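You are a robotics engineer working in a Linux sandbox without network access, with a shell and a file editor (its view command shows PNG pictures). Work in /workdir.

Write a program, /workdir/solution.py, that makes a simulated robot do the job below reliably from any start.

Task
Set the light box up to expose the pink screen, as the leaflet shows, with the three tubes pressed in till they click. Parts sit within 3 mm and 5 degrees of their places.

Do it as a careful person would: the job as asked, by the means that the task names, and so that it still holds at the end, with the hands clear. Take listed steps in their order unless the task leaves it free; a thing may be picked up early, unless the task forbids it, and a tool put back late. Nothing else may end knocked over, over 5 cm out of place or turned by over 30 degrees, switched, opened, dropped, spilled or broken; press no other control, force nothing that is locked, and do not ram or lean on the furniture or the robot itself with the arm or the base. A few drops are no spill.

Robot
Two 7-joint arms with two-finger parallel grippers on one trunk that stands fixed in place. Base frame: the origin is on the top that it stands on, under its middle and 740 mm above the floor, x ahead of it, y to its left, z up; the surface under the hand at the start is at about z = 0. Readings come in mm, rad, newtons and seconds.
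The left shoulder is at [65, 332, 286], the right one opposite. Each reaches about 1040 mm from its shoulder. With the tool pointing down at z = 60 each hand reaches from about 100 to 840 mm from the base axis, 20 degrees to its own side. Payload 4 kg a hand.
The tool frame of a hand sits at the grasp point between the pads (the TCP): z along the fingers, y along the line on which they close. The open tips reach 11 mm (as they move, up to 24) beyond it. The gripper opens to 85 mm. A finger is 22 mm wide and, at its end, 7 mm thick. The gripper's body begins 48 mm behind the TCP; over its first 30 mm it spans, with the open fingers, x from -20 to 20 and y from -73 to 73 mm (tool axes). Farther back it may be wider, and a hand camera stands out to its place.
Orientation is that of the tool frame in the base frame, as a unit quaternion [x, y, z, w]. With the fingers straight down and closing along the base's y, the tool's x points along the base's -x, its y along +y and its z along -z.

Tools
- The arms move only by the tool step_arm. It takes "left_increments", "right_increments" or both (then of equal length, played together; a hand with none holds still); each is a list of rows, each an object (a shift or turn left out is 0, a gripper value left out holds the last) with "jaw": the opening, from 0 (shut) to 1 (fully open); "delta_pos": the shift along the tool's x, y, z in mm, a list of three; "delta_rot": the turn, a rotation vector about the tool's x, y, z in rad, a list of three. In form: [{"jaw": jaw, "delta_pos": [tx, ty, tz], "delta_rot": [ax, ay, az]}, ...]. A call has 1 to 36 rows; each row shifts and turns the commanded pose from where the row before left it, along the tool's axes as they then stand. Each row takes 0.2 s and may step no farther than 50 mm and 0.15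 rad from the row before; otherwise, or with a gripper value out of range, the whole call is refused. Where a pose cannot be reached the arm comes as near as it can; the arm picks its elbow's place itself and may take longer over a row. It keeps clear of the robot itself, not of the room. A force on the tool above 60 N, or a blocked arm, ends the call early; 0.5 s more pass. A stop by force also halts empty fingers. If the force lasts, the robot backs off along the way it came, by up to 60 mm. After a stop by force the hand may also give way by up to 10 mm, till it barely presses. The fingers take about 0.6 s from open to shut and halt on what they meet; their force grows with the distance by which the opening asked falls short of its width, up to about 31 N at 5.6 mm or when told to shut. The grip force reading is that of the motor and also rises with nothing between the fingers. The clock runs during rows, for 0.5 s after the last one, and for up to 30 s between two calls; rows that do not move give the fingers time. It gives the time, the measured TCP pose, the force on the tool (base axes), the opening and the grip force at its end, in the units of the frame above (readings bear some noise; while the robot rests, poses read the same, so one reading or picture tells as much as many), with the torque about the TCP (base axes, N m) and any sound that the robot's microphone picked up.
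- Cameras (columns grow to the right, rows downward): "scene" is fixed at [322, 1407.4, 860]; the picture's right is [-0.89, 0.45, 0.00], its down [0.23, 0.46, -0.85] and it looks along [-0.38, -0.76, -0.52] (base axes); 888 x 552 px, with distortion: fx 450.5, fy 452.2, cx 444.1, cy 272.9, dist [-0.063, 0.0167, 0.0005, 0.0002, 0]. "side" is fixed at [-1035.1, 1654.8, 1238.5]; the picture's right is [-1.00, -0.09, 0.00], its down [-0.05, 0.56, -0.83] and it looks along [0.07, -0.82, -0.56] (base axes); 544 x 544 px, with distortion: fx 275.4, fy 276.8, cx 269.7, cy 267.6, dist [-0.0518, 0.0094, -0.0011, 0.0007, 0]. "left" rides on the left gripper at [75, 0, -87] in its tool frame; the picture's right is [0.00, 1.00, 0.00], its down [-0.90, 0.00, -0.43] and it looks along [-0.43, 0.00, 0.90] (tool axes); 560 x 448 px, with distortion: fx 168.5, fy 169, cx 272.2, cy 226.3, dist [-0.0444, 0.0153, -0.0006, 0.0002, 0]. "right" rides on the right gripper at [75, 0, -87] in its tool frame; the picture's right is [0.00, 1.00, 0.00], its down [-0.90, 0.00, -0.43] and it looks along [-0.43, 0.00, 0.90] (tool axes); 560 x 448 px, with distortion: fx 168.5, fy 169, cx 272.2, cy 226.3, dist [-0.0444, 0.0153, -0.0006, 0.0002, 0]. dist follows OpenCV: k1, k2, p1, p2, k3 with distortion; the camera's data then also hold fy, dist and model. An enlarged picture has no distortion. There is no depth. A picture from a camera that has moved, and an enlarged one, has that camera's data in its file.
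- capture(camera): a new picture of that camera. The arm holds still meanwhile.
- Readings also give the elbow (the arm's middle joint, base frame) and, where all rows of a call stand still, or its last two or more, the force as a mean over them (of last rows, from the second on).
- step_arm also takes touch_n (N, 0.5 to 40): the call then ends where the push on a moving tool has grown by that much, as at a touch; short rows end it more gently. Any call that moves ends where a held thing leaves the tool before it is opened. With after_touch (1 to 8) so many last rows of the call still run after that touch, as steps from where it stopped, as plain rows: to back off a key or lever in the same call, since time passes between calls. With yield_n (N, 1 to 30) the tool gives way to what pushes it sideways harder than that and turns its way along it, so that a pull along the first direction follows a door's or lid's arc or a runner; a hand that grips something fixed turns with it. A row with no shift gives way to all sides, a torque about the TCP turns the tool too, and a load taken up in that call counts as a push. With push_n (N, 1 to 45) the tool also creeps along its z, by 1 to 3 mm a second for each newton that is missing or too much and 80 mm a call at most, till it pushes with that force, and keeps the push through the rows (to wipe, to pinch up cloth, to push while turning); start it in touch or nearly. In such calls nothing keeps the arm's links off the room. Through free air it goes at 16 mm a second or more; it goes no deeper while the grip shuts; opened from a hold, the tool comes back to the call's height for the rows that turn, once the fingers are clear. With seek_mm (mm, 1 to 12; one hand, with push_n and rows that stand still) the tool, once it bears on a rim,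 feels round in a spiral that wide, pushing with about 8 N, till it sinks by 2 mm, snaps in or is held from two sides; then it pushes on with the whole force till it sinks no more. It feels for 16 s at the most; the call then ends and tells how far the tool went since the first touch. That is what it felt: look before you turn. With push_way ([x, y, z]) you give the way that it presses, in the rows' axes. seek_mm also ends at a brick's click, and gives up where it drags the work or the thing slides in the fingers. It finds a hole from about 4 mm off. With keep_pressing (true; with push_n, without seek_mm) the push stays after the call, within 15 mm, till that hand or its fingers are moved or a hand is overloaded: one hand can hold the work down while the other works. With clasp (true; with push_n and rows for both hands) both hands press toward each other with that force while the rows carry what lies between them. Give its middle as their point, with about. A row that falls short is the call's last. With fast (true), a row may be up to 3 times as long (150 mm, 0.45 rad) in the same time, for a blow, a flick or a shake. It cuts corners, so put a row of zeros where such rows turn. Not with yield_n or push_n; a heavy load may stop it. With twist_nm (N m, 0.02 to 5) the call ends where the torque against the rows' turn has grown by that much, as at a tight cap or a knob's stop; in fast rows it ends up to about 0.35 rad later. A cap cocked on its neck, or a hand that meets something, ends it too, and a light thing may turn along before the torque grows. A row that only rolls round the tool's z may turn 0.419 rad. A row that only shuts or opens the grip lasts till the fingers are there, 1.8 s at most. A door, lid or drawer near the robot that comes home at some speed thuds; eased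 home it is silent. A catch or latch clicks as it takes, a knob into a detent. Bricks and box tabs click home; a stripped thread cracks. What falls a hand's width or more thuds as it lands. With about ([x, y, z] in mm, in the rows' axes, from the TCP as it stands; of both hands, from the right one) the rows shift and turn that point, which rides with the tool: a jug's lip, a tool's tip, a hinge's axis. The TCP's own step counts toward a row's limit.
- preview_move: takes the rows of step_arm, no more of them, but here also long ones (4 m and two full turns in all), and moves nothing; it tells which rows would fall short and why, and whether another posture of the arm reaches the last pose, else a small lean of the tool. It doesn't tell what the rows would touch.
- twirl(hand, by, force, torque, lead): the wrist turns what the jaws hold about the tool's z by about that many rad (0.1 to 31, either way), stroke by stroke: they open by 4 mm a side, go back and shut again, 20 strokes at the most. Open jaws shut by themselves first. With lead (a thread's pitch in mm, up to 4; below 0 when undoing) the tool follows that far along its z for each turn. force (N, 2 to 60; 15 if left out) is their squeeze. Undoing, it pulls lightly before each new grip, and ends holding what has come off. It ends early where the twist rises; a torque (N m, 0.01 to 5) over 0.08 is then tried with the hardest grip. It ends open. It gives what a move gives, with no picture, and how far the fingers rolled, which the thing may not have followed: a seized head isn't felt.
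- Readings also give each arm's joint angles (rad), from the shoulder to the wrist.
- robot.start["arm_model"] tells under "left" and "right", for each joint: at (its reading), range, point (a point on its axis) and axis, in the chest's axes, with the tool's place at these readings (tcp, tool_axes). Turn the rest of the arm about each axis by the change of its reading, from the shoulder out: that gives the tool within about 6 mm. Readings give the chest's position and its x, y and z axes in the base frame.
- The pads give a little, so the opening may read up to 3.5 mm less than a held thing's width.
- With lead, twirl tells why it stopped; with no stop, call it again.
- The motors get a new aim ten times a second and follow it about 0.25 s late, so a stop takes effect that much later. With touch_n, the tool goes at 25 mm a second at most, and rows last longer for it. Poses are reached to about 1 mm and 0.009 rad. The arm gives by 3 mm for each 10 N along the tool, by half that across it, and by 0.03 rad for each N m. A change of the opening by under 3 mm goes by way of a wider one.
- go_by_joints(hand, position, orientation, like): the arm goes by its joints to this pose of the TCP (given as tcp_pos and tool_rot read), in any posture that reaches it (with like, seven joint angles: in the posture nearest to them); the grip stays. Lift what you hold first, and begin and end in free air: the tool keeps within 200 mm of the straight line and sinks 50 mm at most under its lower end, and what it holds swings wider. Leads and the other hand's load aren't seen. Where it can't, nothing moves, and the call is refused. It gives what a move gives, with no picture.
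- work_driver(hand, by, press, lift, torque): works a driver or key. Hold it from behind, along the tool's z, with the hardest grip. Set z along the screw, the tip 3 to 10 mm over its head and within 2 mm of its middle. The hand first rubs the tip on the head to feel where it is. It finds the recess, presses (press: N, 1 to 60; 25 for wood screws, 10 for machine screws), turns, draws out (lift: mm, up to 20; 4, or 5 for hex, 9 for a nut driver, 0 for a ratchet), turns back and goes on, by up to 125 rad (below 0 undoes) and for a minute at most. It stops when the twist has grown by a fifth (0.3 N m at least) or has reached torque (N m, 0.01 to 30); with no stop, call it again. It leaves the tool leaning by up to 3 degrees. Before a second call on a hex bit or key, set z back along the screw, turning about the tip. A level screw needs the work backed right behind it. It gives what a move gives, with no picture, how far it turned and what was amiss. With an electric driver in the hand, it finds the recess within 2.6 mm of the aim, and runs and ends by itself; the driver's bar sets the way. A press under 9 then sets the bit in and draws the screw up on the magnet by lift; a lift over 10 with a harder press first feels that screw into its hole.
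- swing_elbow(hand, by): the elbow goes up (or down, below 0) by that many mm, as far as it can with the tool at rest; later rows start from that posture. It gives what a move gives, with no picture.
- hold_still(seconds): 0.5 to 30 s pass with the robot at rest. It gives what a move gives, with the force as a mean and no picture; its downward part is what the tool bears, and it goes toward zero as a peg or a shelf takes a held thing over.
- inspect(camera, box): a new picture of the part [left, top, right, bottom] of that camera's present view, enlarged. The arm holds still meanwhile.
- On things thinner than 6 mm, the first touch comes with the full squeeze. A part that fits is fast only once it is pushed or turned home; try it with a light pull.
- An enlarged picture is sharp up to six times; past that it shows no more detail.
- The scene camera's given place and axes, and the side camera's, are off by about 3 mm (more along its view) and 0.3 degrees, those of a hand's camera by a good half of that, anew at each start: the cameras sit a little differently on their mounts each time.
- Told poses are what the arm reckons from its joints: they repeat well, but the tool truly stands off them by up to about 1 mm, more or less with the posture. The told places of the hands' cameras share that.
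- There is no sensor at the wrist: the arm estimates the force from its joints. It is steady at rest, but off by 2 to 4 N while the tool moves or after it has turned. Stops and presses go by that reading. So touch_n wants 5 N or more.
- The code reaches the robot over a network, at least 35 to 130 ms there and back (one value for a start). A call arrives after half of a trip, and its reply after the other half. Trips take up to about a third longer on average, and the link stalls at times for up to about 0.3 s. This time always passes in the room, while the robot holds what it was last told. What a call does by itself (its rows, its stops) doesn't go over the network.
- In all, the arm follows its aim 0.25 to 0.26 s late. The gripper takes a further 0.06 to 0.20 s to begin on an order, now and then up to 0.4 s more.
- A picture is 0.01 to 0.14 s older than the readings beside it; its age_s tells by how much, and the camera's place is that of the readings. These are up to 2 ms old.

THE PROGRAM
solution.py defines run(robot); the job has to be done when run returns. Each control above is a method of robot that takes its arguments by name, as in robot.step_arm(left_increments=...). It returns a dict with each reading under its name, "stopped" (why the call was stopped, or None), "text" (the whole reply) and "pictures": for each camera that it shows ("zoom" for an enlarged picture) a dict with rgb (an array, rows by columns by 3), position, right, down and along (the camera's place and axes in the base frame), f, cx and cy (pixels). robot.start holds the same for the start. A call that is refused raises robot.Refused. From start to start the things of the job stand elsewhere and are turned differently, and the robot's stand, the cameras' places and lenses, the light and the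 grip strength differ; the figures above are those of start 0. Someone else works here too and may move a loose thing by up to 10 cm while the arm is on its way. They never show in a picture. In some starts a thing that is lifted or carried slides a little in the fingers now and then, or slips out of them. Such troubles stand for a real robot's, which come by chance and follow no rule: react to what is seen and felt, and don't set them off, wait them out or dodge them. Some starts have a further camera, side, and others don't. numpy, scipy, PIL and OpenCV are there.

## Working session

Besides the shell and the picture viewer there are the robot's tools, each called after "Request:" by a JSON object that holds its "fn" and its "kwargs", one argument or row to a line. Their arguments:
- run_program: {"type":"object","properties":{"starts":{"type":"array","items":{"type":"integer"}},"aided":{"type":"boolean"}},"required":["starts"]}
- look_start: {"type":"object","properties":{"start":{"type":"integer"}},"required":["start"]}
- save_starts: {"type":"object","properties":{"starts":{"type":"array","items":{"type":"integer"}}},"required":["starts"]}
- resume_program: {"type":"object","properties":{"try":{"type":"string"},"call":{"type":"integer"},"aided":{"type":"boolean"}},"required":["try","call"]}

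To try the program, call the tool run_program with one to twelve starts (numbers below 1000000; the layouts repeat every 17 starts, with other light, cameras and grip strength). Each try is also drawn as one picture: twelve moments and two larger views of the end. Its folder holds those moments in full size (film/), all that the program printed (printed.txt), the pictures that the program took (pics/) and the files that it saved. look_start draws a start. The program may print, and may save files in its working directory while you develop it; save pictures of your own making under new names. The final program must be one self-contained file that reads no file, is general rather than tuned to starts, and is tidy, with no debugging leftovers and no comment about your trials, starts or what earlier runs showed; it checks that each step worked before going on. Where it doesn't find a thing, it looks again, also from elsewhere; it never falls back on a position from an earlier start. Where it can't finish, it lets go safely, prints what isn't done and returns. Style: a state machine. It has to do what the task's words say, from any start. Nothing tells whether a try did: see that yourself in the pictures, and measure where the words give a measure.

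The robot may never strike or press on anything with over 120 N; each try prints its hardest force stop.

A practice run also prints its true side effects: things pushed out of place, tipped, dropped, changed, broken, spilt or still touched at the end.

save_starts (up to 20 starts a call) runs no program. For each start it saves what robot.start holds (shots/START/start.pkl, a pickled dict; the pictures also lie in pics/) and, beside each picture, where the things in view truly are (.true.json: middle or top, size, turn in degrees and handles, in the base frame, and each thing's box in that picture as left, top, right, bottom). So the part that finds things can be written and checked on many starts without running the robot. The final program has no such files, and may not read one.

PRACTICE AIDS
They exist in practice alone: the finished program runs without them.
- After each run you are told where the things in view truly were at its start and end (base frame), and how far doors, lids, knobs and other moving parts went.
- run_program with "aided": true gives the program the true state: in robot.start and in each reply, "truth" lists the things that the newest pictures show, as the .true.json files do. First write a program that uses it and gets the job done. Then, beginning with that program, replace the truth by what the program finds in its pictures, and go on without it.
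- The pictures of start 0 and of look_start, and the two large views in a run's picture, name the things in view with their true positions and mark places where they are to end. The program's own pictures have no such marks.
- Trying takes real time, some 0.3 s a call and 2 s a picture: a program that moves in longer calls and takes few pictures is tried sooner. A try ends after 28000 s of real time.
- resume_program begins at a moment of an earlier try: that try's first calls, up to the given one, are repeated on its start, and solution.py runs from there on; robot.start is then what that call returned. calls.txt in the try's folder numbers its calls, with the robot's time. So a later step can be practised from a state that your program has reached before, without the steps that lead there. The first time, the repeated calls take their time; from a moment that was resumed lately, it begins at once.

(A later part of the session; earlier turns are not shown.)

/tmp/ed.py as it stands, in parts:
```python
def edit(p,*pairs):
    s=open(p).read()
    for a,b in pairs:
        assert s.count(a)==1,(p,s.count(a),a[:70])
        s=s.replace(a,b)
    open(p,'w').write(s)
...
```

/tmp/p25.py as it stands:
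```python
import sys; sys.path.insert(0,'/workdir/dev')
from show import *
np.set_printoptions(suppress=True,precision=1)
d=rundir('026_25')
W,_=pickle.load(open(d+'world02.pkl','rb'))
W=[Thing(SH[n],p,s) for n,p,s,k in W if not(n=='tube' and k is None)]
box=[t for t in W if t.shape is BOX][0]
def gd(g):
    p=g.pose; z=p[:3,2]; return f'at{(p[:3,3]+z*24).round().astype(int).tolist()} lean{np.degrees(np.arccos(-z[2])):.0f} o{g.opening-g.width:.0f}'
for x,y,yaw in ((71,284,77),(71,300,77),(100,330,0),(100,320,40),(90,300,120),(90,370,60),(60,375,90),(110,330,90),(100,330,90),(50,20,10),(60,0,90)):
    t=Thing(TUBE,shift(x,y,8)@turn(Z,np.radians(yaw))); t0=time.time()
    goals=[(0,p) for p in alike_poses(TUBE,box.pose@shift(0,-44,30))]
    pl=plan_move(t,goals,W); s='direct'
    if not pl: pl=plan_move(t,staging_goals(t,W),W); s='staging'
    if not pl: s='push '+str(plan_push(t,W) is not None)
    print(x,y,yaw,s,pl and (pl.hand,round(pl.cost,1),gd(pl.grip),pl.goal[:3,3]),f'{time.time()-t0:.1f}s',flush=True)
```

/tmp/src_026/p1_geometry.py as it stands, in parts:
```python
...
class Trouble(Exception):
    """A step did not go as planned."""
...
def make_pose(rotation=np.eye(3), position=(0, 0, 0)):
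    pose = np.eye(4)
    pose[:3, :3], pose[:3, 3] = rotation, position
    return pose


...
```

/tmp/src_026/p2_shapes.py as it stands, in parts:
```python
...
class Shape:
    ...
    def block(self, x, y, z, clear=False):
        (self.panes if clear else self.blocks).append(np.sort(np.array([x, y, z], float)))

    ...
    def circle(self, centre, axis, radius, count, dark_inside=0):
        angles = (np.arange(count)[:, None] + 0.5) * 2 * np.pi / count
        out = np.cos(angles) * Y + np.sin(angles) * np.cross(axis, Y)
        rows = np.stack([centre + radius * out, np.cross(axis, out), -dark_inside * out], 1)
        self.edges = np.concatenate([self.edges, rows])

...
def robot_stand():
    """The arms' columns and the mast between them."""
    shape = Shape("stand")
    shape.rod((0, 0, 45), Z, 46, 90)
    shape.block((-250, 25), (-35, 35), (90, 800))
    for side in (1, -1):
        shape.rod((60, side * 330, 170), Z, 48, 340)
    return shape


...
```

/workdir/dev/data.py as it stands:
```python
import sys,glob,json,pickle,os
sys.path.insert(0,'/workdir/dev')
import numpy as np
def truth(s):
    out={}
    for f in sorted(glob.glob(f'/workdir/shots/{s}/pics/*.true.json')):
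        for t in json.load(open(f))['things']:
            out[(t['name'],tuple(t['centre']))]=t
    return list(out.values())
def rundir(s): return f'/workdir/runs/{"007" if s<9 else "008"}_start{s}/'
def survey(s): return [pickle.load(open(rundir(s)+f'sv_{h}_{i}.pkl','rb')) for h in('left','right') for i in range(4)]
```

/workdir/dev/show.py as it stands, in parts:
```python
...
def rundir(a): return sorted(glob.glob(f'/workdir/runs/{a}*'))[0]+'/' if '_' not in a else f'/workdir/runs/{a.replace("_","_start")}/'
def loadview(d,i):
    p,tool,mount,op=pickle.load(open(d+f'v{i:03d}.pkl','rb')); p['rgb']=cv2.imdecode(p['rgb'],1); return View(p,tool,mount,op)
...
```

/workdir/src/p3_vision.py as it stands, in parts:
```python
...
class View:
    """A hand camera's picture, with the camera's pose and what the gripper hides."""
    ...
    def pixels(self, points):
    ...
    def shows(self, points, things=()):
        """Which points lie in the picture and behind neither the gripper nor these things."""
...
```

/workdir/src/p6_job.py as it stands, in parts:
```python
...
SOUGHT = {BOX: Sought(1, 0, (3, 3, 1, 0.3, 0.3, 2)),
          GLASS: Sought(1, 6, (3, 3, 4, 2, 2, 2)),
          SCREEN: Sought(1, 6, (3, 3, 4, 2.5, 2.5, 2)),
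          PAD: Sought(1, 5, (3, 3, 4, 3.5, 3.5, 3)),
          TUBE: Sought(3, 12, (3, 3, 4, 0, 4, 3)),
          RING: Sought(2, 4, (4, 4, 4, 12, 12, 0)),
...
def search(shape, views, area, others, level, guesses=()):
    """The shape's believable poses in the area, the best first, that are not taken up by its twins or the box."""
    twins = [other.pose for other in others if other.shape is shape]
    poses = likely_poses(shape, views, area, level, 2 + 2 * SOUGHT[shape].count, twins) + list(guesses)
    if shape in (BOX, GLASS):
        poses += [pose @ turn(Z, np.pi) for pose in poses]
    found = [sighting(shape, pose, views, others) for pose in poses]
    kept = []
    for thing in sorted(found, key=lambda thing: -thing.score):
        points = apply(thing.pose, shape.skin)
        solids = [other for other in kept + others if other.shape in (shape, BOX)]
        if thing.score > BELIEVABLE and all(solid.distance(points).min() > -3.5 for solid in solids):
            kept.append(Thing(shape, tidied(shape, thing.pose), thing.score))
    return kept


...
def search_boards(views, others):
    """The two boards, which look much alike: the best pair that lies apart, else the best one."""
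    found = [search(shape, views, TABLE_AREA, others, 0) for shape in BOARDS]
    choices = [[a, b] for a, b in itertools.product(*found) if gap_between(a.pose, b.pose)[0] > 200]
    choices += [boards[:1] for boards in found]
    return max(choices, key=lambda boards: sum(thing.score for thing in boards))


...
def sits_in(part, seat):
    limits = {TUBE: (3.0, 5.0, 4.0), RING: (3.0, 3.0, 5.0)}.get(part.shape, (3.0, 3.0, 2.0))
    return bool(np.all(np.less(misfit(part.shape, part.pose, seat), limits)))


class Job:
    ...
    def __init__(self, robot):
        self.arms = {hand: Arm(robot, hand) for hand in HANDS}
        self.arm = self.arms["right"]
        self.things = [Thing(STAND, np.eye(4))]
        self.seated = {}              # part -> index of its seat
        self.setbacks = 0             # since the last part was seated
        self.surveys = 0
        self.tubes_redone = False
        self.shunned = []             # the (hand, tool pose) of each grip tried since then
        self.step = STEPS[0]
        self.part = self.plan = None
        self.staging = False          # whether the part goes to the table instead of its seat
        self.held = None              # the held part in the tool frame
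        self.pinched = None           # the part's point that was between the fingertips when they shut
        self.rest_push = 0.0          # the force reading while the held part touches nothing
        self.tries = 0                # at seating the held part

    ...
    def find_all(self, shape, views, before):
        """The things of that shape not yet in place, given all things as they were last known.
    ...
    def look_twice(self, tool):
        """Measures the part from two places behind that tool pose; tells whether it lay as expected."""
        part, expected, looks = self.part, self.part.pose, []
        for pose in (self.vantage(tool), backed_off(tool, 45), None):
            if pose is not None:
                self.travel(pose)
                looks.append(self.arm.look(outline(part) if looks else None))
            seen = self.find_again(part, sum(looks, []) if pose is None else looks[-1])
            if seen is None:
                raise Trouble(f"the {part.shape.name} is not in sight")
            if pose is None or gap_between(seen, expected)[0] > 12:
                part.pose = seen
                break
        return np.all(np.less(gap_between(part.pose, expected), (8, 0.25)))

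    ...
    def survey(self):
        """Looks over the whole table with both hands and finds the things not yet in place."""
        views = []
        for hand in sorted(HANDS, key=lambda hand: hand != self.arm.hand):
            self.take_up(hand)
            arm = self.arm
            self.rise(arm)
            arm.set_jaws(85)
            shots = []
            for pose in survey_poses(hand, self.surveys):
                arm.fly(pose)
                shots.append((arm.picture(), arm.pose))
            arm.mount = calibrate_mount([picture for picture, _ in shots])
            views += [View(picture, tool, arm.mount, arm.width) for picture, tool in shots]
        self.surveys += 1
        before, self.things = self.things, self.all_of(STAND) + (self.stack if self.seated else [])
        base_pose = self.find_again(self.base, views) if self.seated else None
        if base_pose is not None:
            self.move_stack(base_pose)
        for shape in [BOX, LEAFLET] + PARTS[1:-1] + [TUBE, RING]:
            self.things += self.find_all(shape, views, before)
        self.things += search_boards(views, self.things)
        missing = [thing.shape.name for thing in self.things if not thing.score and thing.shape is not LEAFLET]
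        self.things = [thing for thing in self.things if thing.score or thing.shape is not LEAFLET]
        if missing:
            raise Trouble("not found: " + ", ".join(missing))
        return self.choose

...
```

```bash
cd /workdir; cat > /tmp/mast.py <<'E'
import sys,json; sys.path.insert(0,'/workdir/dev')
from lib import *
ims=[]
for cam,box in (('scene',(380,0,700,400)),('side',(150,60,330,300))):
    J=json.load(open(f'start0/pics/000_{cam}.json')); im=cv2.imread(f'start0/pics/000_{cam}.png')
    P=make_pose(np.array([J['right'],J['down'],J['along']]).T,J['position']); J['rgb']=im
    v=View(J,P,np.eye(4)); s=800/(box[3]-box[1]); im=cv2.resize(im,None,fx=s,fy=s,interpolation=cv2.INTER_CUBIC)
    for x,c in ((0,(0,255,0)),(-100,(255,255,0))):
        for z in range(0,901,100):
            u=(v.pixels(np.array([x,0,z],float))+.5)*s; cv2.circle(im,tuple(int(a) for a in u),3,c,-1)
    ims.append(im[int(box[1]*s):int(box[1]*s)+799,int(box[0]*s):int(box[2]*s)])
cv2.imwrite('/tmp/show.png',np.hstack(ims))
E
python /tmp/mast.py
```

```text
(no output)
```

View /tmp/show.png

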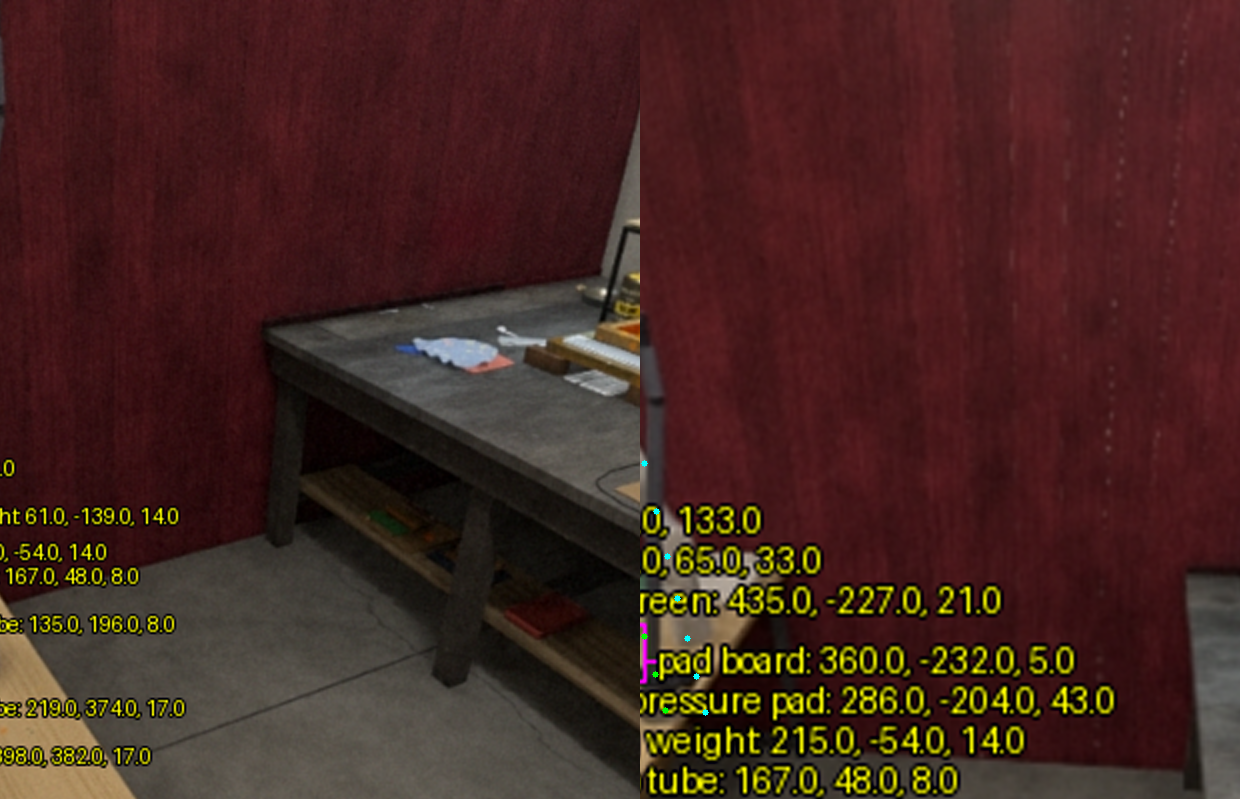

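```bash
cd /workdir; ls shots/0/pics | head; sed -i "s#start0/pics#shots/0/pics#g; s/(380,0,700,400)/(230,0,450,340)/; s/(150,60,330,300)/(70,110,220,300)/" /tmp/mast.py; python /tmp/mast.py
```

```text
000_left.json
000_left.png
000_left.true.json
000_right.json
000_right.png
000_right.true.json
000_scene.json
000_scene.png
000_scene.true.json
000_side.json
```

View /tmp/show.png

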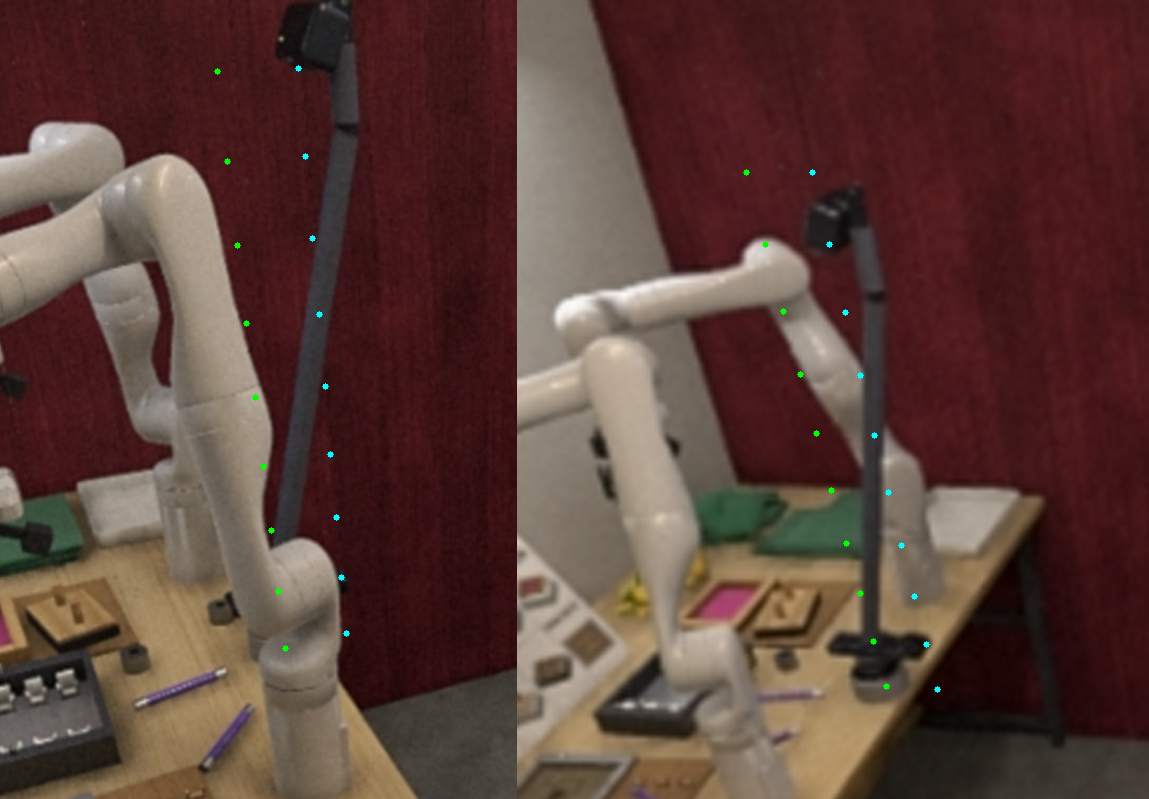

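```bash
cd /workdir; cat > /tmp/mast2.py <<'E'
import sys,json; sys.path.insert(0,'/workdir/dev')
from show import *
d=rundir('026_25'); c=[]
for i in range(0,150):
    try: v=loadview(d,i)
    except: break
    P=np.array([[0,0,100.],[60,0,100],[-80,0,100],[0,0,20]])
    if v.shows(P).all() and v.focus[0]<200 and all(np.linalg.norm(v.eye-u.eye)>90 for u in c): c.append(v)
ims=[]
for v in c[:8]:
    u=v.pixels(np.array([0,0,80.])); s=5; im=cv2.resize((255*(v.rgb[:,:,::-1]/255)**.6).astype(np.uint8),None,fx=s,fy=s,interpolation=cv2.INTER_CUBIC)
    for P,col in (([[x,0,100] for x in (-100,-50,0,50,100)],(0,255,0)),([[0,y,100] for y in (-50,50)],(0,0,255)),([[0,0,0]],(255,0,0))):
        for q in (v.pixels(np.array(P,float))+.5)*s: cv2.circle(im,tuple(int(a) for a in q),3,col,-1)
    im=cv2.getRectSubPix(im,(400,400),tuple(float(a) for a in u*s)); cv2.putText(im,str(v.eye.round()),(5,20),0,.6,(0,255,255),1); ims.append(im)
ims+=[0*ims[0]]*(8-len(ims))
cv2.imwrite('/tmp/show.png',np.vstack([np.hstack(ims[:4]),np.hstack(ims[4:])]))
E
python /tmp/mast2.py
```

```text
(no output)
```

View /tmp/show.png

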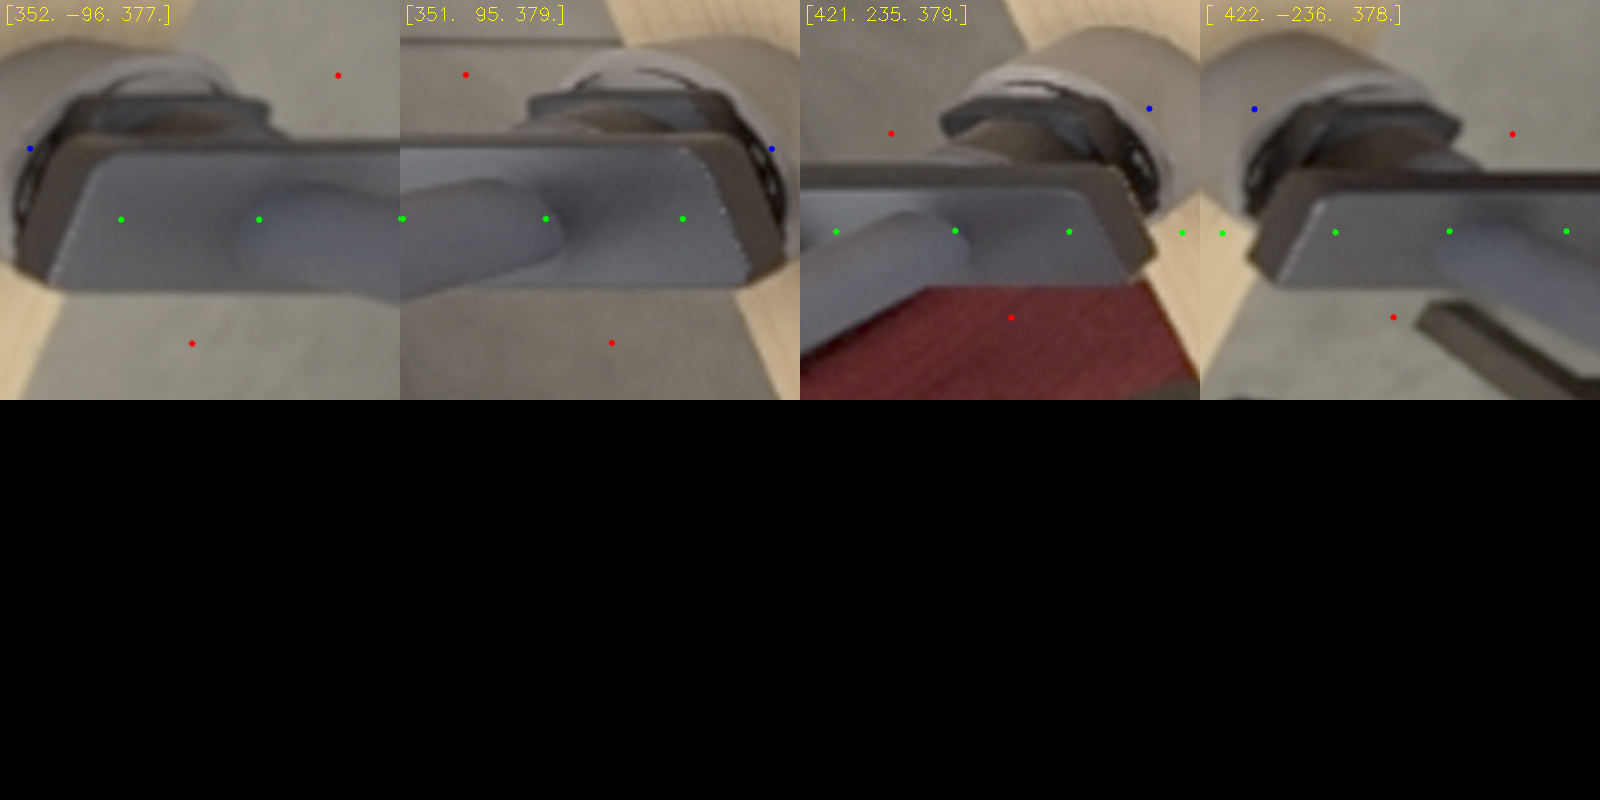

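```bash
cd /workdir; python - <<'E'
import sys; sys.path.insert(0,'dev')
from ed import *
edit('src/p2_shapes.py',
('''    """The arms' columns and the mast between them."""''','''    """The arms' columns and, between them, the foot, plate and leaning pole of the mast."""'''),
("""    shape.block((-250, 25), (-35, 35), (90, 800))
""","""    shape.block((-105, 68), (-30, 30), (80, 108))
    for low, high in ((100, 200), (200, 350), (350, 800)):
        shape.block((5 - high / 4, 45 - low / 4), (-22, 22), (low, high))
"""))
edit('src/p6_job.py',
("level, 2 + 2 * SOUGHT[shape].count, twins)","level, 4 + 2 * SOUGHT[shape].count, twins)"))
E
python /tmp/p25.py | sed 's/np.float64//g'; python /tmp/t5.py 2>&1 | grep "^ *[0-9]\|  " | grep -v "^ *[0-9]* *$" | sed -E 's/ [0-9.]+s.*//' | grep "^     " | tr -s ' ' | paste - - - | cut -c1-200
```

```text
71 284 77 direct ('left', (11.3), 'at[-27, -1, 4] lean40 o16', array([317.1,  65.3,  30.6])) 0.5s
71 300 77 staging ('left', (15.6), 'at[-41, -1, 4] lean40 o16', array([170. , 275.3,   8. ])) 1.8s
100 330 0 direct ('left', (10.3), 'at[27, 0, 4] lean38 o16', array([317.1,  65.3,  30.6])) 0.4s
100 320 40 staging ('left', (12.5), 'at[39, 0, 1] lean38 o16', array([170. , 275.3,   8. ])) 1.4s
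90 300 120 direct ('left', (10.3), 'at[-27, 0, 4] lean38 o16', array([317.1,  65.3,  30.6])) 0.4s
90 370 60 direct ('left', (9.5), 'at[15, 0, 4] lean38 o16', array([317.1,  65.3,  30.6])) 0.3s
60 375 90 direct ('left', (9.7), 'at[15, 0, 4] lean38 o16', array([317.1,  65.3,  30.6])) 0.3s
110 330 90 staging ('left', (15.4), 'at[-53, 0, 1] lean38 o16', array([170. , 275.3,   8. ])) 1.6s
100 330 90 staging ('left', (16.5), 'at[-53, 0, 1] lean38 o7', array([170. , 275.3,   8. ])) 1.9s
50 20 10 direct ('left', (3.9), 'at[24, 0, -1] lean24 o16', array([317.1,  65.3,  30.6])) 0.5s
60 0 90 staging ('left', (10.5), 'at[-63, 0, -3] lean12 o16', array([170. , 125.3,   8. ])) 5.3s
 tube[135. 196.] r c2.3 at[0, 0, -5] lean0 o16	 tube[220. 373.] r c3.3 at[1, 0, -3] lean12 o16	 tube[218. 264.] r c1.9 at[0, 0, -5] lean0 o16
 tube[158. 399.] l c6.0 at[12, 0, -1] lean27 o16	 ring[ 197. -317.] l c6.6 at[-4, -2, 10] lean30 o16	 ring[ 248. -359.] r c2.2 at[1, 3, 7] lean15 o16
 ring[ 205. -446.] r c4.6 at[-2, 4, 10] lean30 o16	 tube[197. 290.] r c3.2 at[-11, 0, -3] lean12 o16	 tube[146. 375.] l c9.6 at[-15, 0, 4] lean38 o16
 tube[244. 371.] r c2.5 at[-1, 0, -3] lean12 o16	 tube[170. 372.] l c9.9 at[-15, 0, 4] lean38 o16	 tube[234. 111.] r c4.2 at[0, -1, -3] lean12 o16
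 ring[ 74. -249.] r c8.5 at[-4, 2, 12] lean45 o16	 tube[190. 264.] r c3.0 at[-1, 0, -3] lean12 o16	 tube[142. 534.] l c2.1 at[1, 0, -3] lean12 o16
 tube[484. 217.] NONE	 tube[175. 239.] r c3.1 at[0, 0, -5] lean0 o16	 tube[412. 96.] NONE
 tube[220. 126.] r c4.3 at[0, -1, -3] lean12 o16	 tube[166. 257.] r c3.4 at[-11, 0, -3] lean12 o16	 tube[262. 290.] r c1.6 at[-12, 0, -5] lean0 o16
 tube[247. 415.] l c3.1 at[0, 0, -1] lean24 o16	 tube[141. 484.] l c2.9 at[0, 0, -1] lean24 o16	 tube[375. 308.] NONE
 tube[181. 463.] l c3.3 at[1, -1, -3] lean17 o16	 ring[ 48. -188.] l c2.8 at[0, 0, 4] lean0 o16	 tube[158. 315.] l c10.4 at[-15, 0, 4] lean38 o16
 ring[ 140. -420.] r c4.6 at[-1, 4, 10] lean30 o16	 tube[144. 256.] r c4.9 at[23, 0, -3] lean12 o16	 tube[196. 334.] r c4.1 at[1, 0, -3] lean12 o16
 ring[ 212. -262.] l c2.0 at[0, 0, 4] lean0 o16	 tube[321. 101.] NONE	 ring[ 156. -308.] r c5.5 at[-2, 4, 10] lean30 o16
 tube[166. 247.] r c3.3 at[-11, 0, -3] lean12 o16	 tube[175. 415.] l c4.3 at[-12, 0, -1] lean24 o16	 tube[321. 343.] r c2.1 at[-1, 0, -3] lean12 o16
 ring[ 113. -226.] r c4.8 at[4, -1, 10] lean30 o16	 tube[170. 526.] l c2.1 at[11, 0, -3] lean12 o16	 tube[153. 330.] l c10.1 at[15, 0, 4] lean38 o16
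 ring[ 122. -175.] l c1.7 at[0, 0, 4] lean0 o16	 tube[220. 336.] r c2.8 at[0, 0, -5] lean0 o16	 tube[146. 199.] r c2.2 at[0, 0, -5] lean0 o16
 tube[174. 344.] l c11.1 at[-15, 0, 4] lean38 o7	 ring[ 204. -270.] l c5.7 at[3, -3, 10] lean30 o16	
```

```bash
cd /workdir; echo; awk 'NR>=425 && NR<=500' runs/026_start28/log.txt | cut -c1-200 | grep -v "go_b\|search#.*board\|leaflet"; grep -n -B14 -A3 "pad is not in sight" runs/026_start32/log.txt | cut -c1-200; grep -n "plan pad" runs/026_start32/log.txt | cut -c1-200
```

```text
  539.3 r step 1 [365.2, -5.5, 163.0] F[-1.6, 0.8, -1.0] w42.1 G28 q3=-0.3 q7=-1.3 e648 
   fit#148 held v[101, 102] ring [361.1   1.9 131.5] yaw -0.7 tilt 0.2 sc 0.82 d [ 0.  -0.2  0. ] [ 0.1 -0.   0. ]
   fit#149 held v[101, 102] ring [361.1   1.9 131.5] yaw -0.7 tilt 0.1 sc 0.82 d [ 0.1 -0.2  0. ] [ 0.1 -0.   0. ]
   fit#150 measure_base v[101, 102] pad [361.  -36.1  58.2] yaw -90.8 tilt 0.1 sc 0.63 d [-0.3  0.4 -0. ] [0.4 0.1 0. ]
  541.6 r step 1 [365.4, -5.6, 163.0] F[-0.8, 0.8, -0.4] w42.1 G28 q3=-0.3 q7=-1.3 e648 
== seat ring cpu 50
  545.8 r step 17 T7 [366.0, -5.6, 117.2] F[1.4, 1.0, -3.9] w42.1 G28 q3=-0.4 q7=-1.2 e627 TOUCH
   fit#151 held v[103] ring [361.6   2.1  86.1] yaw -0.7 tilt 0.1 sc 0.60 d [-0.   0.1  0.1] [-0.2 -0.1  0. ]
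   fit#152 held v[103] ring [361.5   2.3  86. ] yaw -0.7 tilt 0.1 sc 0.60 d [-0.1  0.3  0. ] [-0.2 -0.1  0. ]
   misfit [0.2 0.1 0.2]
== centre ring cpu 50
   fit#153 held v[104, 105] ring [361.8   1.9  85.9] yaw -0.7 tilt 0.2 sc 0.60 d [ 0.2 -0.2 -0. ] [-0.1 -0.1 -0. ]
   fit#154 held v[104, 105] ring [362.    1.5  86.1] yaw -0.7 tilt 0.4 sc 0.61 d [ 0.5 -0.6  0.1] [-0.2 -0.2 -0. ]
   fit#155 centre v[104, 105] film glass [360.4 -35.2  52. ] yaw -90.3 tilt 0.5 sc 0.79 d [-1.  -1.1  0.2] [-0.   0.1  0.1]
  549.8 r step 3 [364.5, -4.6, 117.2] F[1.2, -1.0, -3.4] w42.1 G28 q3=-0.4 q7=-1.2 e627 
   fit#156 held v[106, 107] ring [360.4   2.7  85.8] yaw -0.7 tilt 0.1 sc 0.66 d [ 0.2 -0.1  0.1] [ 0.1 -0.  -0. ]
   fit#157 held v[106, 107] ring [360.5   2.6  85.9] yaw -0.7 tilt 0.1 sc 0.66 d [ 0.3 -0.2  0.1] [ 0.1 -0.  -0. ]
   fit#158 centre v[106, 107] film glass [360.2 -35.4  51.9] yaw -90.3 tilt 0.5 sc 0.77 d [-0.9 -1.3  0.2] [-0.   0.   0.1]
== release ring cpu 50
  552.6 r step 2J [364.4, -4.7, 117.2] F[1.1, -0.6, -1.7] w51.5 G0 q3=-0.4 q7=-1.2 e627 
== check ring cpu 50
  554.0 r step 4 [370.9, -15.9, 138.6] F[-1.6, -0.1, -2.4] w51.5 G0 q3=-0.4 q7=-1.2 e638 
  555.0 r step 2 [381.5, -35.7, 178.6] F[-0.1, -1.1, -2.0] w51.5 G0 q3=-0.3 q7=-1.2 e654 
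  556.4 r step 2J [381.7, -35.6, 177.4] F[-0.1, -1.7, -2.3] w85.3 G0 q3=-0.3 q7=-1.2 e653 
   fit#159 measure_base v[108, 109] pad [362.1 -37.5  58.6] yaw -90.8 tilt 0.3 sc 0.59 d [1.4 1.1 0.5] [-0.  -0.2  0. ]
   fit#160 check v[108, 109] ring [360.3   3.1  85. ] yaw -0.7 tilt 0.2 sc 0.79 d [-0.1  0.4 -0.8] [0.3 0.  0. ]
!! TROUBLE the ring does not sit right
== recover ring cpu 50
  560.3 r step 4 [387.9, -45.9, 198.7] F[-0.4, -0.2, -2.7] w85.3 G0 q3=-0.3 q7=-1.2 e659 
  561.3 r step 2 [398.6, -65.7, 238.9] F[-0.3, -1.7, -3.4] w85.3 G0 q3=-0.3 q7=-1.2 e670 
== survey ring cpu 50
  562.1 r step 1 [401.2, -71.4, 249.9] F[0.8, -0.3, -1.9] w85.3 G0 q3=-0.3 q7=-1.2 e673 
   search#161 pad v110-117:  [361.2 -35.9  56.2] yaw -90.9 tilt 0.5 sc 0.44
   search#163 ring v110-117:  [360.9   2.9  85.6] yaw -0.7 tilt 0.1 sc 0.58
   BELIEF [([361.0, 3.0, 100.0], -1, 0, 0.58)]
== choose ring cpu 55
   plan ring [360.9   2.9  85.6] yaw -0.7 tilt 0.1 sc 0.58 left cost 0.0 at [0.  0.  4.2] lean 0 open 58  [361.6   2.3  83.9]
== approach ring cpu 55
  621.3 l step 2J [200.0, 190.1, 290.4] F[2.9, 1.7, -2.6] w58.0 G0 q3=-0.0 q7=-0.8 e694 
  632.1 l step 1 [361.8, 58.4, 233.2] F[-0.6, -1.0, 0.5] w58.0 G0 q3=0.0 q7=2.4 e687 
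   search#166 ring v118-118:  [359.6   2.9  85.8] yaw -0.7 tilt 0.4 sc 0.61
  635.5 l step 6 [360.6, 2.6, 158.1] F[0.7, 1.1, -0.1] w58.0 G0 q3=0.0 q7=2.3 e659 
   search#167 ring v119-120:  [359.7   3.4  86.5] yaw -0.0 tilt 0.2 sc 0.59
   search#168 ring v118-120:  [359.3   3.3  87.1] yaw -0.0 tilt 0.1 sc 0.60
== grip ring cpu 56
  638.5 l step 1 [359.4, 4.0, 147.9] F[0.2, -0.2, -0.4] w58.0 G0 q3=0.0 q7=2.3 e657 
  639.3 l step 1 [359.1, 4.0, 147.1] F[0.0, 0.0, -0.8] w58.0 G0 q3=0.0 q7=2.3 e656 
  642.1 l step 11 T6 [359.8, 3.2, 115.2] F[-0.2, 0.7, 0.8] w58.0 G0 q3=0.0 q7=2.3 e645 
  644.0 l step 2J [359.7, 3.2, 115.3] F[0.3, 1.2, 0.8] w39.6 G28 q3=0.0 q7=2.3 e645 
  645.6 l step 5 [359.2, 3.7, 145.4] F[0.5, 0.0, -1.6] w39.6 G28 q3=-0.0 q7=2.3 e656 
== carry ring cpu 56
   fit#169 held v[121] ring [359.    3.6 116.9] yaw 0.0 tilt 0.4 sc 0.82 d [ 0.2 -0.1 -0.4] [0.  0.5 0. ]
   fit#170 held v[121] ring [359.4   3.6 116.5] yaw 0.0 tilt 0.3 sc 0.84 d [ 0.6 -0.1 -0.9] [-0.   0.5  0. ]
  649.0 l step 7 [361.7, 2.5, 174.6] F[0.6, 0.1, -2.5] w38.9 G26 q3=0.1 q7=1.9 e664 
== align ring cpu 57
   fit#171 held v[122] ring [361.4   1.9 143.3] yaw 28.9 tilt 0.8 sc 0.67 d [-0.8  0.  -2.6] [-0.  -0.3 -0. ]
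   fit#172 held v[122] ring [362.3   2.4 141.4] yaw 28.9 tilt 0.7 sc 0.87 d [ 0.3  0.  -4.5] [-0.  -0.1 -0. ]
   fit#173 measure_base v[122] pad [359.5 -35.8  57.4] yaw -90.7 tilt 0.4 sc 0.84 d [-0.1 -1.7  1.1] [-0.1  0.1  0.2]
  651.1 l step 1 [359.1, 3.0, 163.3] F[1.0, -0.1, -2.2] w38.9 G25 q3=0.1 q7=1.9 e661 
   fit#174 held v[123, 124] ring [359.4   2.9 130.6] yaw 29.4 tilt 0.3 sc 0.86 d [-0.   0.1  0.2] [ 0. -0.  0.]
   fit#175 held v[123, 124] ring [359.4   2.9 130.6] yaw 29.4 tilt 0.3 sc 0.86 d [-0.1  0.1  0.2] [ 0. -0.  0.]
   fit#176 measure_base v[123, 124] pad [358.9 -35.5  58.2] yaw -90.7 tilt 0.3 sc 0.82 d [-0.4 -0.6  0.9] [-0.2  0.1  0.1]
  653.4 l step 1 [359.1, 3.0, 163.4] F[1.3, 0.3, -2.0] w38.9 G25 q3=0.1 q7=1.9 e661 
307-  380.4 l step 2J [421.7, 166.2, 163.6] F[1.4, 0.5, -0.1] w84.8 G0 q3=0.9 q7=-1.5 e656 
308-   fit#107 measure_base v[80, 81] film glass [360.4 166.5  51.6] yaw -89.9 tilt 0.2 sc 0.74 d [ 0.2 -0.1  0.9] [-0.  -0.5 -0.1]
309-   fit#108 check v[80, 81] screen [360.9 166.8  56.1] yaw -89.6 tilt 0.0 sc 0.80 d [-0.2  0.1 -0.7] [ 0.  -0.  -0.1]
310-   misfit [0.4 0.4 0.5]
311-== choose screen cpu 45
312-   plan pad [179.6  23.2   3.1] yaw 76.5 tilt 3.2 sc 0.54 left cost 0.1 at [-38.    0.   36.3] lean 0 open 31.4  [360.9 166.8  57.1]
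313-== approach pad cpu 46
314-  384.3 l step 2J [421.7, 166.2, 163.6] F[0.3, -0.2, -0.2] w31.1 G0 q3=0.9 q7=-1.5 e656 
315-  385.7 l step 4 [420.8, 165.5, 251.0] F[-0.5, -0.7, -0.3] w31.1 G0 q3=1.0 q7=-1.7 e679 
316-  388.9 l go_b 0 [198.9, -43.7, 250.0] F[-1.2, 0.7, -0.2] w31.1 G0 q3=-0.0 q7=-2.1 e694 
317-  390.1 l step 3 [202.0, -45.9, 186.1] F[-1.1, -0.1, 2.9] w31.1 G0 q3=-0.0 q7=-2.1 e684 
318-   search#109 pad v82-82:  [182.7  24.4   2.6] yaw 76.4 tilt 4.0 sc 0.69
319-  393.5 l step 6 [165.5, -10.5, 108.8] F[0.1, 1.0, 1.3] w31.1 G0 q3=0.0 q7=-2.2 e674 
320-   search#110 pad v83-84: 
321:!! TROUBLE the pad is not in sight
322-== recover pad cpu 48
323-  398.0 l step 4 [164.2, -10.2, 133.7] F[-0.2, -0.6, -1.2] w31.1 G0 q3=-0.0 q7=-2.2 e683 
324-  399.0 l step 2 [162.2, -8.3, 179.6] F[-0.7, 0.8, -0.4] w31.1 G0 q3=-0.0 q7=-2.2 e694 
312:   plan pad [179.6  23.2   3.1] yaw 76.5 tilt 3.2 sc 0.54 left cost 0.1 at [-38.    0.   36.3] lean 0 open 31.4  [360.9 166.8  57.1]
346:   plan pad [143.  -39.2   2.5] yaw -111.8 tilt 3.8 sc 0.56 right cost 0.1 at [-38.    0.   36.3] lean 0 open 31.4  [361.7 167.6  57.2]
```

```bash
cd /workdir; awk 'NR>=186 && NR<=200' runs/026_start29/log.txt | cut -c1-170; grep -n "plan film" runs/026_start29/log.txt | cut -c1-200; for s in 28 33; do echo; n=$(grep -n "== grip film" runs/026_start$s/log.txt | head -1 | cut -d: -f1); awk -v n=$n 'NR>=n+4 && NR<=n+48' runs/026_start$s/log.txt | cut -c1-170 | sed 's/q3.*e[0-9]*//'; done
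```

```text
  263.0 l step 2J [434.9, -139.6, 150.1] F[-1.3, 4.6, -6.1] w53.2 G0 q3=-0.0 q7=-1.5 e573 
  264.4 l step 4 [434.4, -139.4, 250.5] F[0.1, 5.1, -7.9] w53.2 G0 q3=-0.0 q7=-1.5 e593 
  266.5 l go_b 0 [530.1, 112.5, 249.8] F[-1.3, 3.6, -6.4] w53.2 G0 q3=0.0 q7=-1.0 e647 
  267.9 l step 4 [528.8, 110.9, 156.8] F[-2.1, 4.2, -4.7] w53.2 G0 q3=0.0 q7=-1.0 e625 
   search#57 film glass v42-42:  [424.8 262.1   8.2] yaw -90.6 tilt 0.3 sc 0.64
  271.8 l step 6 [497.4, 155.8, 83.1] F[-0.9, 3.0, -7.2] w53.2 G0 q3=0.0 q7=-1.0 e620 
   search#58 film glass v43-44:  [425.  261.8   8.5] yaw -90.5 tilt 0.1 sc 0.87
   search#59 film glass v42-44:  [425.  261.9   8.5] yaw -90.5 tilt 0.2 sc 0.81
== grip film glass cpu 31
  277.1 l step 1 [499.2, 156.9, 69.5] F[0.8, 4.4, -7.7] w53.2 G0 q3=0.0 q7=-1.0 e613 
  279.8 l step 11 T6 [498.8, 156.5, 37.7] F[-1.0, -0.3, 2.2] w53.2 G0 q3=0.0 q7=-0.9 e598 
  281.1 l step 2J [498.9, 156.7, 37.6] F[-1.0, 0.6, 2.9] w36.9 G36 q3=0.0 q7=-1.0 e598 
  283.3 l step 7 [498.3, 156.7, 76.2] F[-2.1, 0.1, -0.5] w0.0 G29 q3=0.0 q7=-1.0 e618 stopped in row 7 (left hand): the held thing left the tool; the commanded pose is no
!! TROUBLE stopped in row 7 (left hand): the held thing left the tool; the commanded pose is now the measured one
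== recover film glass cpu 31
175:   plan film glass [424.2 261.6   8.8] yaw -90.6 tilt 0.5 sc 0.60 left cost 0.4 at [104.8  74.5   4.6] lean 0 open 52.8  [361.3 -34.8  51.4]
226:   plan film glass [424.3 261.8   7.9] yaw -90.2 tilt 0.6 sc 0.52 left cost 0.4 at [104.8  74.5   4.6] lean 0 open 52.8  [362.1 -35.   52.4]

  292.9 l step 7 [502.2, 418.4, 77.4] F[0.1, -0.8, -5.0] w36.7 G28  
== carry film glass cpu 36
   fit#60 held v[45] film glass [427.1 313.7  48. ] yaw -89.9 tilt 0.8 sc 0.83 d [-1.  -1.3 -0.8] [-0.5  0.6 -0.5]
   fit#61 held v[45] film glass [426.7 314.   47.5] yaw -89.8 tilt 1.0 sc 0.84 d [-1.3 -1.8 -1.3] [-0.7  0.5 -0.4]
  298.9 l step 19 [435.6, 71.8, 115.2] F[0.4, 1.2, -4.2] w36.7 G28  
  299.7 l step 1 [434.8, 71.0, 115.0] F[0.0, 0.4, -4.1] w36.7 G28  
== align film glass cpu 36
   fit#62 held v[46] film glass [360.8 -34.1  86. ] yaw -89.7 tilt 0.2 sc 0.80 d [-0.3 -0.4 -0.6] [-0.2  0.3 -0.2]
   fit#63 held v[46] film glass [360.5 -34.   85.7] yaw -89.7 tilt 0.3 sc 0.80 d [-0.5 -0.7 -0.9] [-0.3  0.2 -0.1]
   fit#64 measure_base v[46] light box [360.1 -35.1  -0.5] yaw -89.8 tilt 0.4 sc 0.63 d [-0.3 -0.2 -0.1] [-0.2  0.1 -0. ]
  301.8 l step 1 [434.1, 70.5, 98.6] F[0.0, -0.7, -3.6] w36.7 G28  
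   fit#65 held v[47, 48] film glass [360.1 -34.5  69.6] yaw -89.7 tilt 0.6 sc 0.84 d [-0.  -0.1 -0.1] [ 0.  -0.1  0. ]
   fit#66 held v[47, 48] film glass [360.  -34.4  69.5] yaw -89.6 tilt 0.7 sc 0.84 d [-0.1 -0.2 -0.2] [ 0.  -0.2  0.1]
   fit#67 measure_base v[47, 48] light box [359.4 -36.   -1.2] yaw -89.9 tilt 0.4 sc 0.60 d [ 0.6 -0.9 -0.8] [-0.3  0.1 -0.2]
  304.1 l step 1 [434.4, 70.8, 98.3] F[-0.8, -0.6, -3.7] w36.7 G27  
== seat film glass cpu 36
  306.1 l step 8 T7 [435.3, 70.6, 84.2] F[-0.2, 0.5, -3.5] w36.7 G27  TOUCH
   fit#68 held v[49] film glass [360.4 -34.   55.9] yaw -90.0 tilt 0.5 sc 0.85 d [-0.2 -0.2 -0.5] [-0.3  0.4 -0.1]
   fit#69 held v[49] film glass [360.3 -33.9  55.8] yaw -90.0 tilt 0.4 sc 0.85 d [-0.3 -0.3 -0.6] [-0.3  0.5 -0.1]
  308.8 l step 4 [436.0, 70.3, 108.5] F[0.5, 0.5, -4.7] w36.7 G28  
   misfit [0.9 4.3 0.4]
== align film glass cpu 36
   fit#70 held v[50] film glass [361.1 -34.3  78.6] yaw -90.1 tilt 0.2 sc 0.80 d [-0.1 -0.  -0.1] [-0.   0.1 -0. ]
   fit#71 held v[50] film glass [361.1 -34.4  78.7] yaw -90.1 tilt 0.2 sc 0.80 d [-0.  0. -0.] [-0.   0.1 -0. ]
   fit#72 measure_base v[50] light box [360.2 -35.5  -1.1] yaw -89.7 tilt 0.4 sc 0.67 d [ 0.1 -0.1 -0.7] [-0.3  0.1  0.1]
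  310.9 l step 1 [434.9, 69.3, 99.0] F[1.8, 1.1, -3.9] w36.7 G28  
  311.7 l step 1 [433.9, 70.2, 99.2] F[0.5, 0.2, -3.2] w36.7 G28  
   fit#73 held v[51, 52] film glass [360.3 -35.2  69.6] yaw -89.6 tilt 0.6 sc 0.83 d [-0.  -0.1 -0. ] [ 0.1 -0.1  0. ]
   fit#74 held v[51, 52] film glass [360.3 -35.2  69.6] yaw -89.5 tilt 0.6 sc 0.83 d [-0.  -0.1 -0. ] [ 0.1 -0.1  0. ]
   fit#75 measure_base v[51, 52] light box [359.5 -36.2  -1.1] yaw -89.8 tilt 0.4 sc 0.61 d [ 0.8 -0.8 -0.7] [-0.3  0.1 -0. ]
  314.0 l step 1 [434.1, 70.2, 99.2] F[0.9, 0.0, -3.6] w36.7 G28  
== seat film glass cpu 37
  316.4 l step 8 T7 [434.1, 70.0, 80.1] F[-0.6, 0.0, -0.8] w36.7 G28  TOUCH
   fit#76 held v[53] film glass [359.1 -34.6  51. ] yaw -90.1 tilt 0.7 sc 0.86 d [-0.2  0.  -0.6] [-0.4  0.7 -0. ]
   fit#77 held v[53] film glass [359.1 -34.5  51.1] yaw -90.1 tilt 0.8 sc 0.86 d [-0.2  0.  -0.6] [-0.4  0.8 -0.1]
   misfit [1.1 0.5 1.2]
== release film glass cpu 37
  318.9 l step 2J [434.1, 69.2, 80.2] F[0.2, 1.8, -1.0] w46.4 G0  
== check film glass cpu 37
  320.3 l step 4 [434.0, 69.9, 103.8] F[-1.3, 0.2, -0.8] w46.4 G0  
  321.3 l step 2 [433.2, 71.4, 151.1] F[-1.2, 0.7, -0.1] w46.4 G0  
  322.7 l step 2J [433.2, 71.4, 150.7] F[-1.2, 0.7, -0.4] w85.3 G0  
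   fit#78 measure_base v[54, 55] light box [360.  -37.2  -0.8] yaw -89.9 tilt 0.5 sc 0.84 d [ 1.9 -0.3 -0.4] [-0.1  0.1 -0.2]
   fit#79 check v[54, 55] film glass [360.6 -35.6  52.1] yaw -89.9 tilt 0.4 sc 0.81 d [1.  1.4 1.1] [ 0.7 -0.6  0.1]
   misfit [0.8 0.5 0.3]

  280.7 l step 7 [478.0, 208.3, 77.9] F[-1.6, -0.1, -1.7] w36.7 G20  
== carry film glass cpu 33
   fit#60 held v[45] film glass [401.7 311.1  41.9] yaw -89.2 tilt 2.9 sc 0.78 d [ 1.5 -1.1 -6.1] [ 0.9 -2.6  0.4]
   fit#61 held v[45] film glass [401.  310.6  41.2] yaw -89.3 tilt 2.7 sc 0.80 d [ 2.  -1.8 -6.8] [ 0.6 -2.4  0.2]
  286.4 l step 18 [434.8, -89.5, 115.8] F[-1.7, 1.5, -4.0] w37.3 G20  
== align film glass cpu 33
   fit#62 held v[46] film glass [359.   15.1  84.6] yaw -89.6 tilt 1.0 sc 0.81 d [ 0.6 -0.6 -1.5] [ 0.3 -0.5  0.3]
   fit#63 held v[46] film glass [358.9  15.   84.5] yaw -89.7 tilt 0.9 sc 0.82 d [ 0.7 -0.7 -1.6] [ 0.2 -0.5  0.3]
   fit#64 measure_base v[46] light box [360.2  16.1  -1.4] yaw -90.1 tilt 0.1 sc 0.55 d [-0.5 -0.4  0.1] [-0.3  0.1 -0.1]
  288.5 l step 1 [435.3, -90.5, 98.6] F[0.1, 0.1, -3.5] w37.3 G20  
   fit#65 held v[47, 48] film glass [360.   14.8  68.4] yaw -90.0 tilt 0.3 sc 0.76 d [ 0.3 -0.3 -0.3] [-0.1 -0.1  0.1]
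   fit#66 held v[47, 48] film glass [359.9  14.7  68.2] yaw -90.0 tilt 0.3 sc 0.76 d [ 0.4 -0.4 -0.5] [-0.2 -0.1  0.1]
   fit#67 measure_base v[47, 48] light box [359.8  16.   -1.4] yaw -89.9 tilt 0.2 sc 0.59 d [-0.4 -0.8  0.2] [-0.1  0.   0. ]
  290.5 l step 1 [435.0, -89.7, 98.5] F[-0.2, 2.5, -3.3] w37.3 G20  
== seat film glass cpu 34
  292.2 l step 8 T7 [435.7, -90.2, 88.3] F[-3.1, -1.5, -4.4] w37.3 G20  TOUCH
   fit#68 held v[49] film glass [360.2  15.2  59.1] yaw -90.0 tilt 0.4 sc 0.81 d [-0.1  0.1 -0.1] [ 0.1  0.  -0. ]
   fit#69 held v[49] film glass [360.2  15.2  59.1] yaw -90.0 tilt 0.4 sc 0.81 d [-0.1  0.1 -0.1] [ 0.1  0.1 -0. ]
  294.8 l step 4 [436.0, -90.0, 109.0] F[-1.1, -1.8, -4.4] w37.3 G19  
   misfit [0.5 8.6 0.1]
== align film glass cpu 34
   fit#70 held v[50] film glass [360.2  14.9  74.2] yaw -89.8 tilt 2.0 sc 0.81 d [ 0.8 -0.4 -3.9] [ 0.7 -1.6  0.2]
   fit#71 held v[50] film glass [360.1  14.8  74.1] yaw -89.9 tilt 2.0 sc 0.81 d [ 0.9 -0.6 -4. ] [ 0.6 -1.6  0.2]
   fit#72 measure_base v[50] light box [359.9  16.   -1.4] yaw -90.1 tilt 0.1 sc 0.61 d [-0.4 -0.7  0.2] [-0.3 -0.  -0.1]
  296.7 l step 1 [436.2, -89.9, 98.9] F[-2.3, -2.3, -2.5] w37.3 G20  
   fit#73 held v[51, 52] film glass [360.1  15.4  68.8] yaw -89.8 tilt 0.5 sc 0.76 d [ 0.1 -0.1 -0. ] [-0.1 -0.2  0. ]
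   fit#74 held v[51, 52] film glass [360.8  15.8  69.4] yaw -89.9 tilt 0.8 sc 0.75 d [-0.3  0.6  0.6] [ 0.2  0.1 -0.1]
   fit#75 measure_base v[51, 52] light box [359.9  16.3  -1.5] yaw -89.9 tilt 0.2 sc 0.57 d [-0.7 -0.7 -0. ] [-0.1  0.   0.1]
  298.7 l step 1 [436.3, -89.9, 99.2] F[-2.3, -0.7, -2.3] w37.3 G19  
== seat film glass cpu 34
  301.2 l step 8 T7 [436.0, -90.8, 79.3] F[1.4, -2.0, -5.2] w37.3 G20  TOUCH
   fit#76 held v[53] film glass [359.6  14.8  50.6] yaw -89.7 tilt 0.4 sc 0.84 d [ 0.2 -0.3  0.2] [-0.5 -0.2  0.1]
   fit#77 held v[53] film glass [359.5  14.7  50.5] yaw -89.7 tilt 0.5 sc 0.85 d [ 0.3 -0.4  0.1] [-0.5 -0.3  0.1]
   misfit [1.1 0.1 0.8]
== release film glass cpu 34
  303.5 l step 2J [435.8, -89.1, 78.9] F[1.4, -1.3, -2.7] w46.7 G0  
== check film glass cpu 34
  304.8 l step 4 [436.5, -90.9, 103.2] F[0.4, -0.6, -3.1] w46.7 G0  
  305.7 l step 2 [437.8, -94.9, 149.4] F[-1.3, -1.4, -0.8] w46.7 G0  
  307.1 l step 2J [437.8, -95.0, 149.2] F[-0.1, -2.1, -1.7] w84.8 G0  
   fit#78 measure_base v[54, 55] light box [359.9  16.6  -1.3] yaw -89.7 tilt 0.1 sc 0.76 d [-1.  -0.7  0.2] [-0.4  0.1  0.3]
   fit#79 check v[54, 55] film glass [360.7  15.5  51.5] yaw -89.6 tilt 0.2 sc 0.87 d [-0.7  1.1  1. ] [0.4 0.2 0.1]
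   misfit [0.4 1.1 0.6]
== choose film glass cpu 34
   plan screen [ 435.8 -307.4    7.7] yaw 80.4 tilt 0.3 sc 0.82 right cost 0.4 at [  0.  -61.5  12.8] lean 0 open 36  [360.7  15.4  56.5]
```

```bash
cd /workdir; python - <<'E'
import sys; sys.path.insert(0,'dev')
from ed import *
edit('src/p6_job.py',
("RING: (3.0, 3.0, 5.0)}","RING: (4.5, 3.0, 5.0)}"),
("""        self.tubes_redone = False
""","""        self.close_views = []         # of the place where the part was just sought in vain
        self.tubes_redone = False
"""),
("""            if seen is None:
                raise Trouble(f"the {part.shape.name} is not in sight")
""","""            if seen is None:
                self.close_views = looks[-1]
                raise Trouble(f"the {part.shape.name} is not in sight")
"""),
("""            self.things += self.find_all(shape, views, before)
        self.things += search_boards(views, self.things)
""","""            self.things += self.find_all(shape, self.close_views * (shape is self.step.shape) + views, before)
        self.things += search_boards(views, self.things)
        self.close_views = []
"""))
edit('src/p6_job.py',
("""        self.surveys = 0
        self.close_views = []         # of the place where the part was just sought in vain
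        self.tubes_redone = False
        self.shunned = []             # the (hand, tool pose) of each grip tried since then
""","""        self.shunned = []             # the (hand, tool pose) of each grip tried since then
        self.surveys = 0
        self.close_views = []         # of the place where the part was just sought in vain
        self.tubes_redone = False
"""))
E
dev/build.sh
```

```text
1939 solution.py
```

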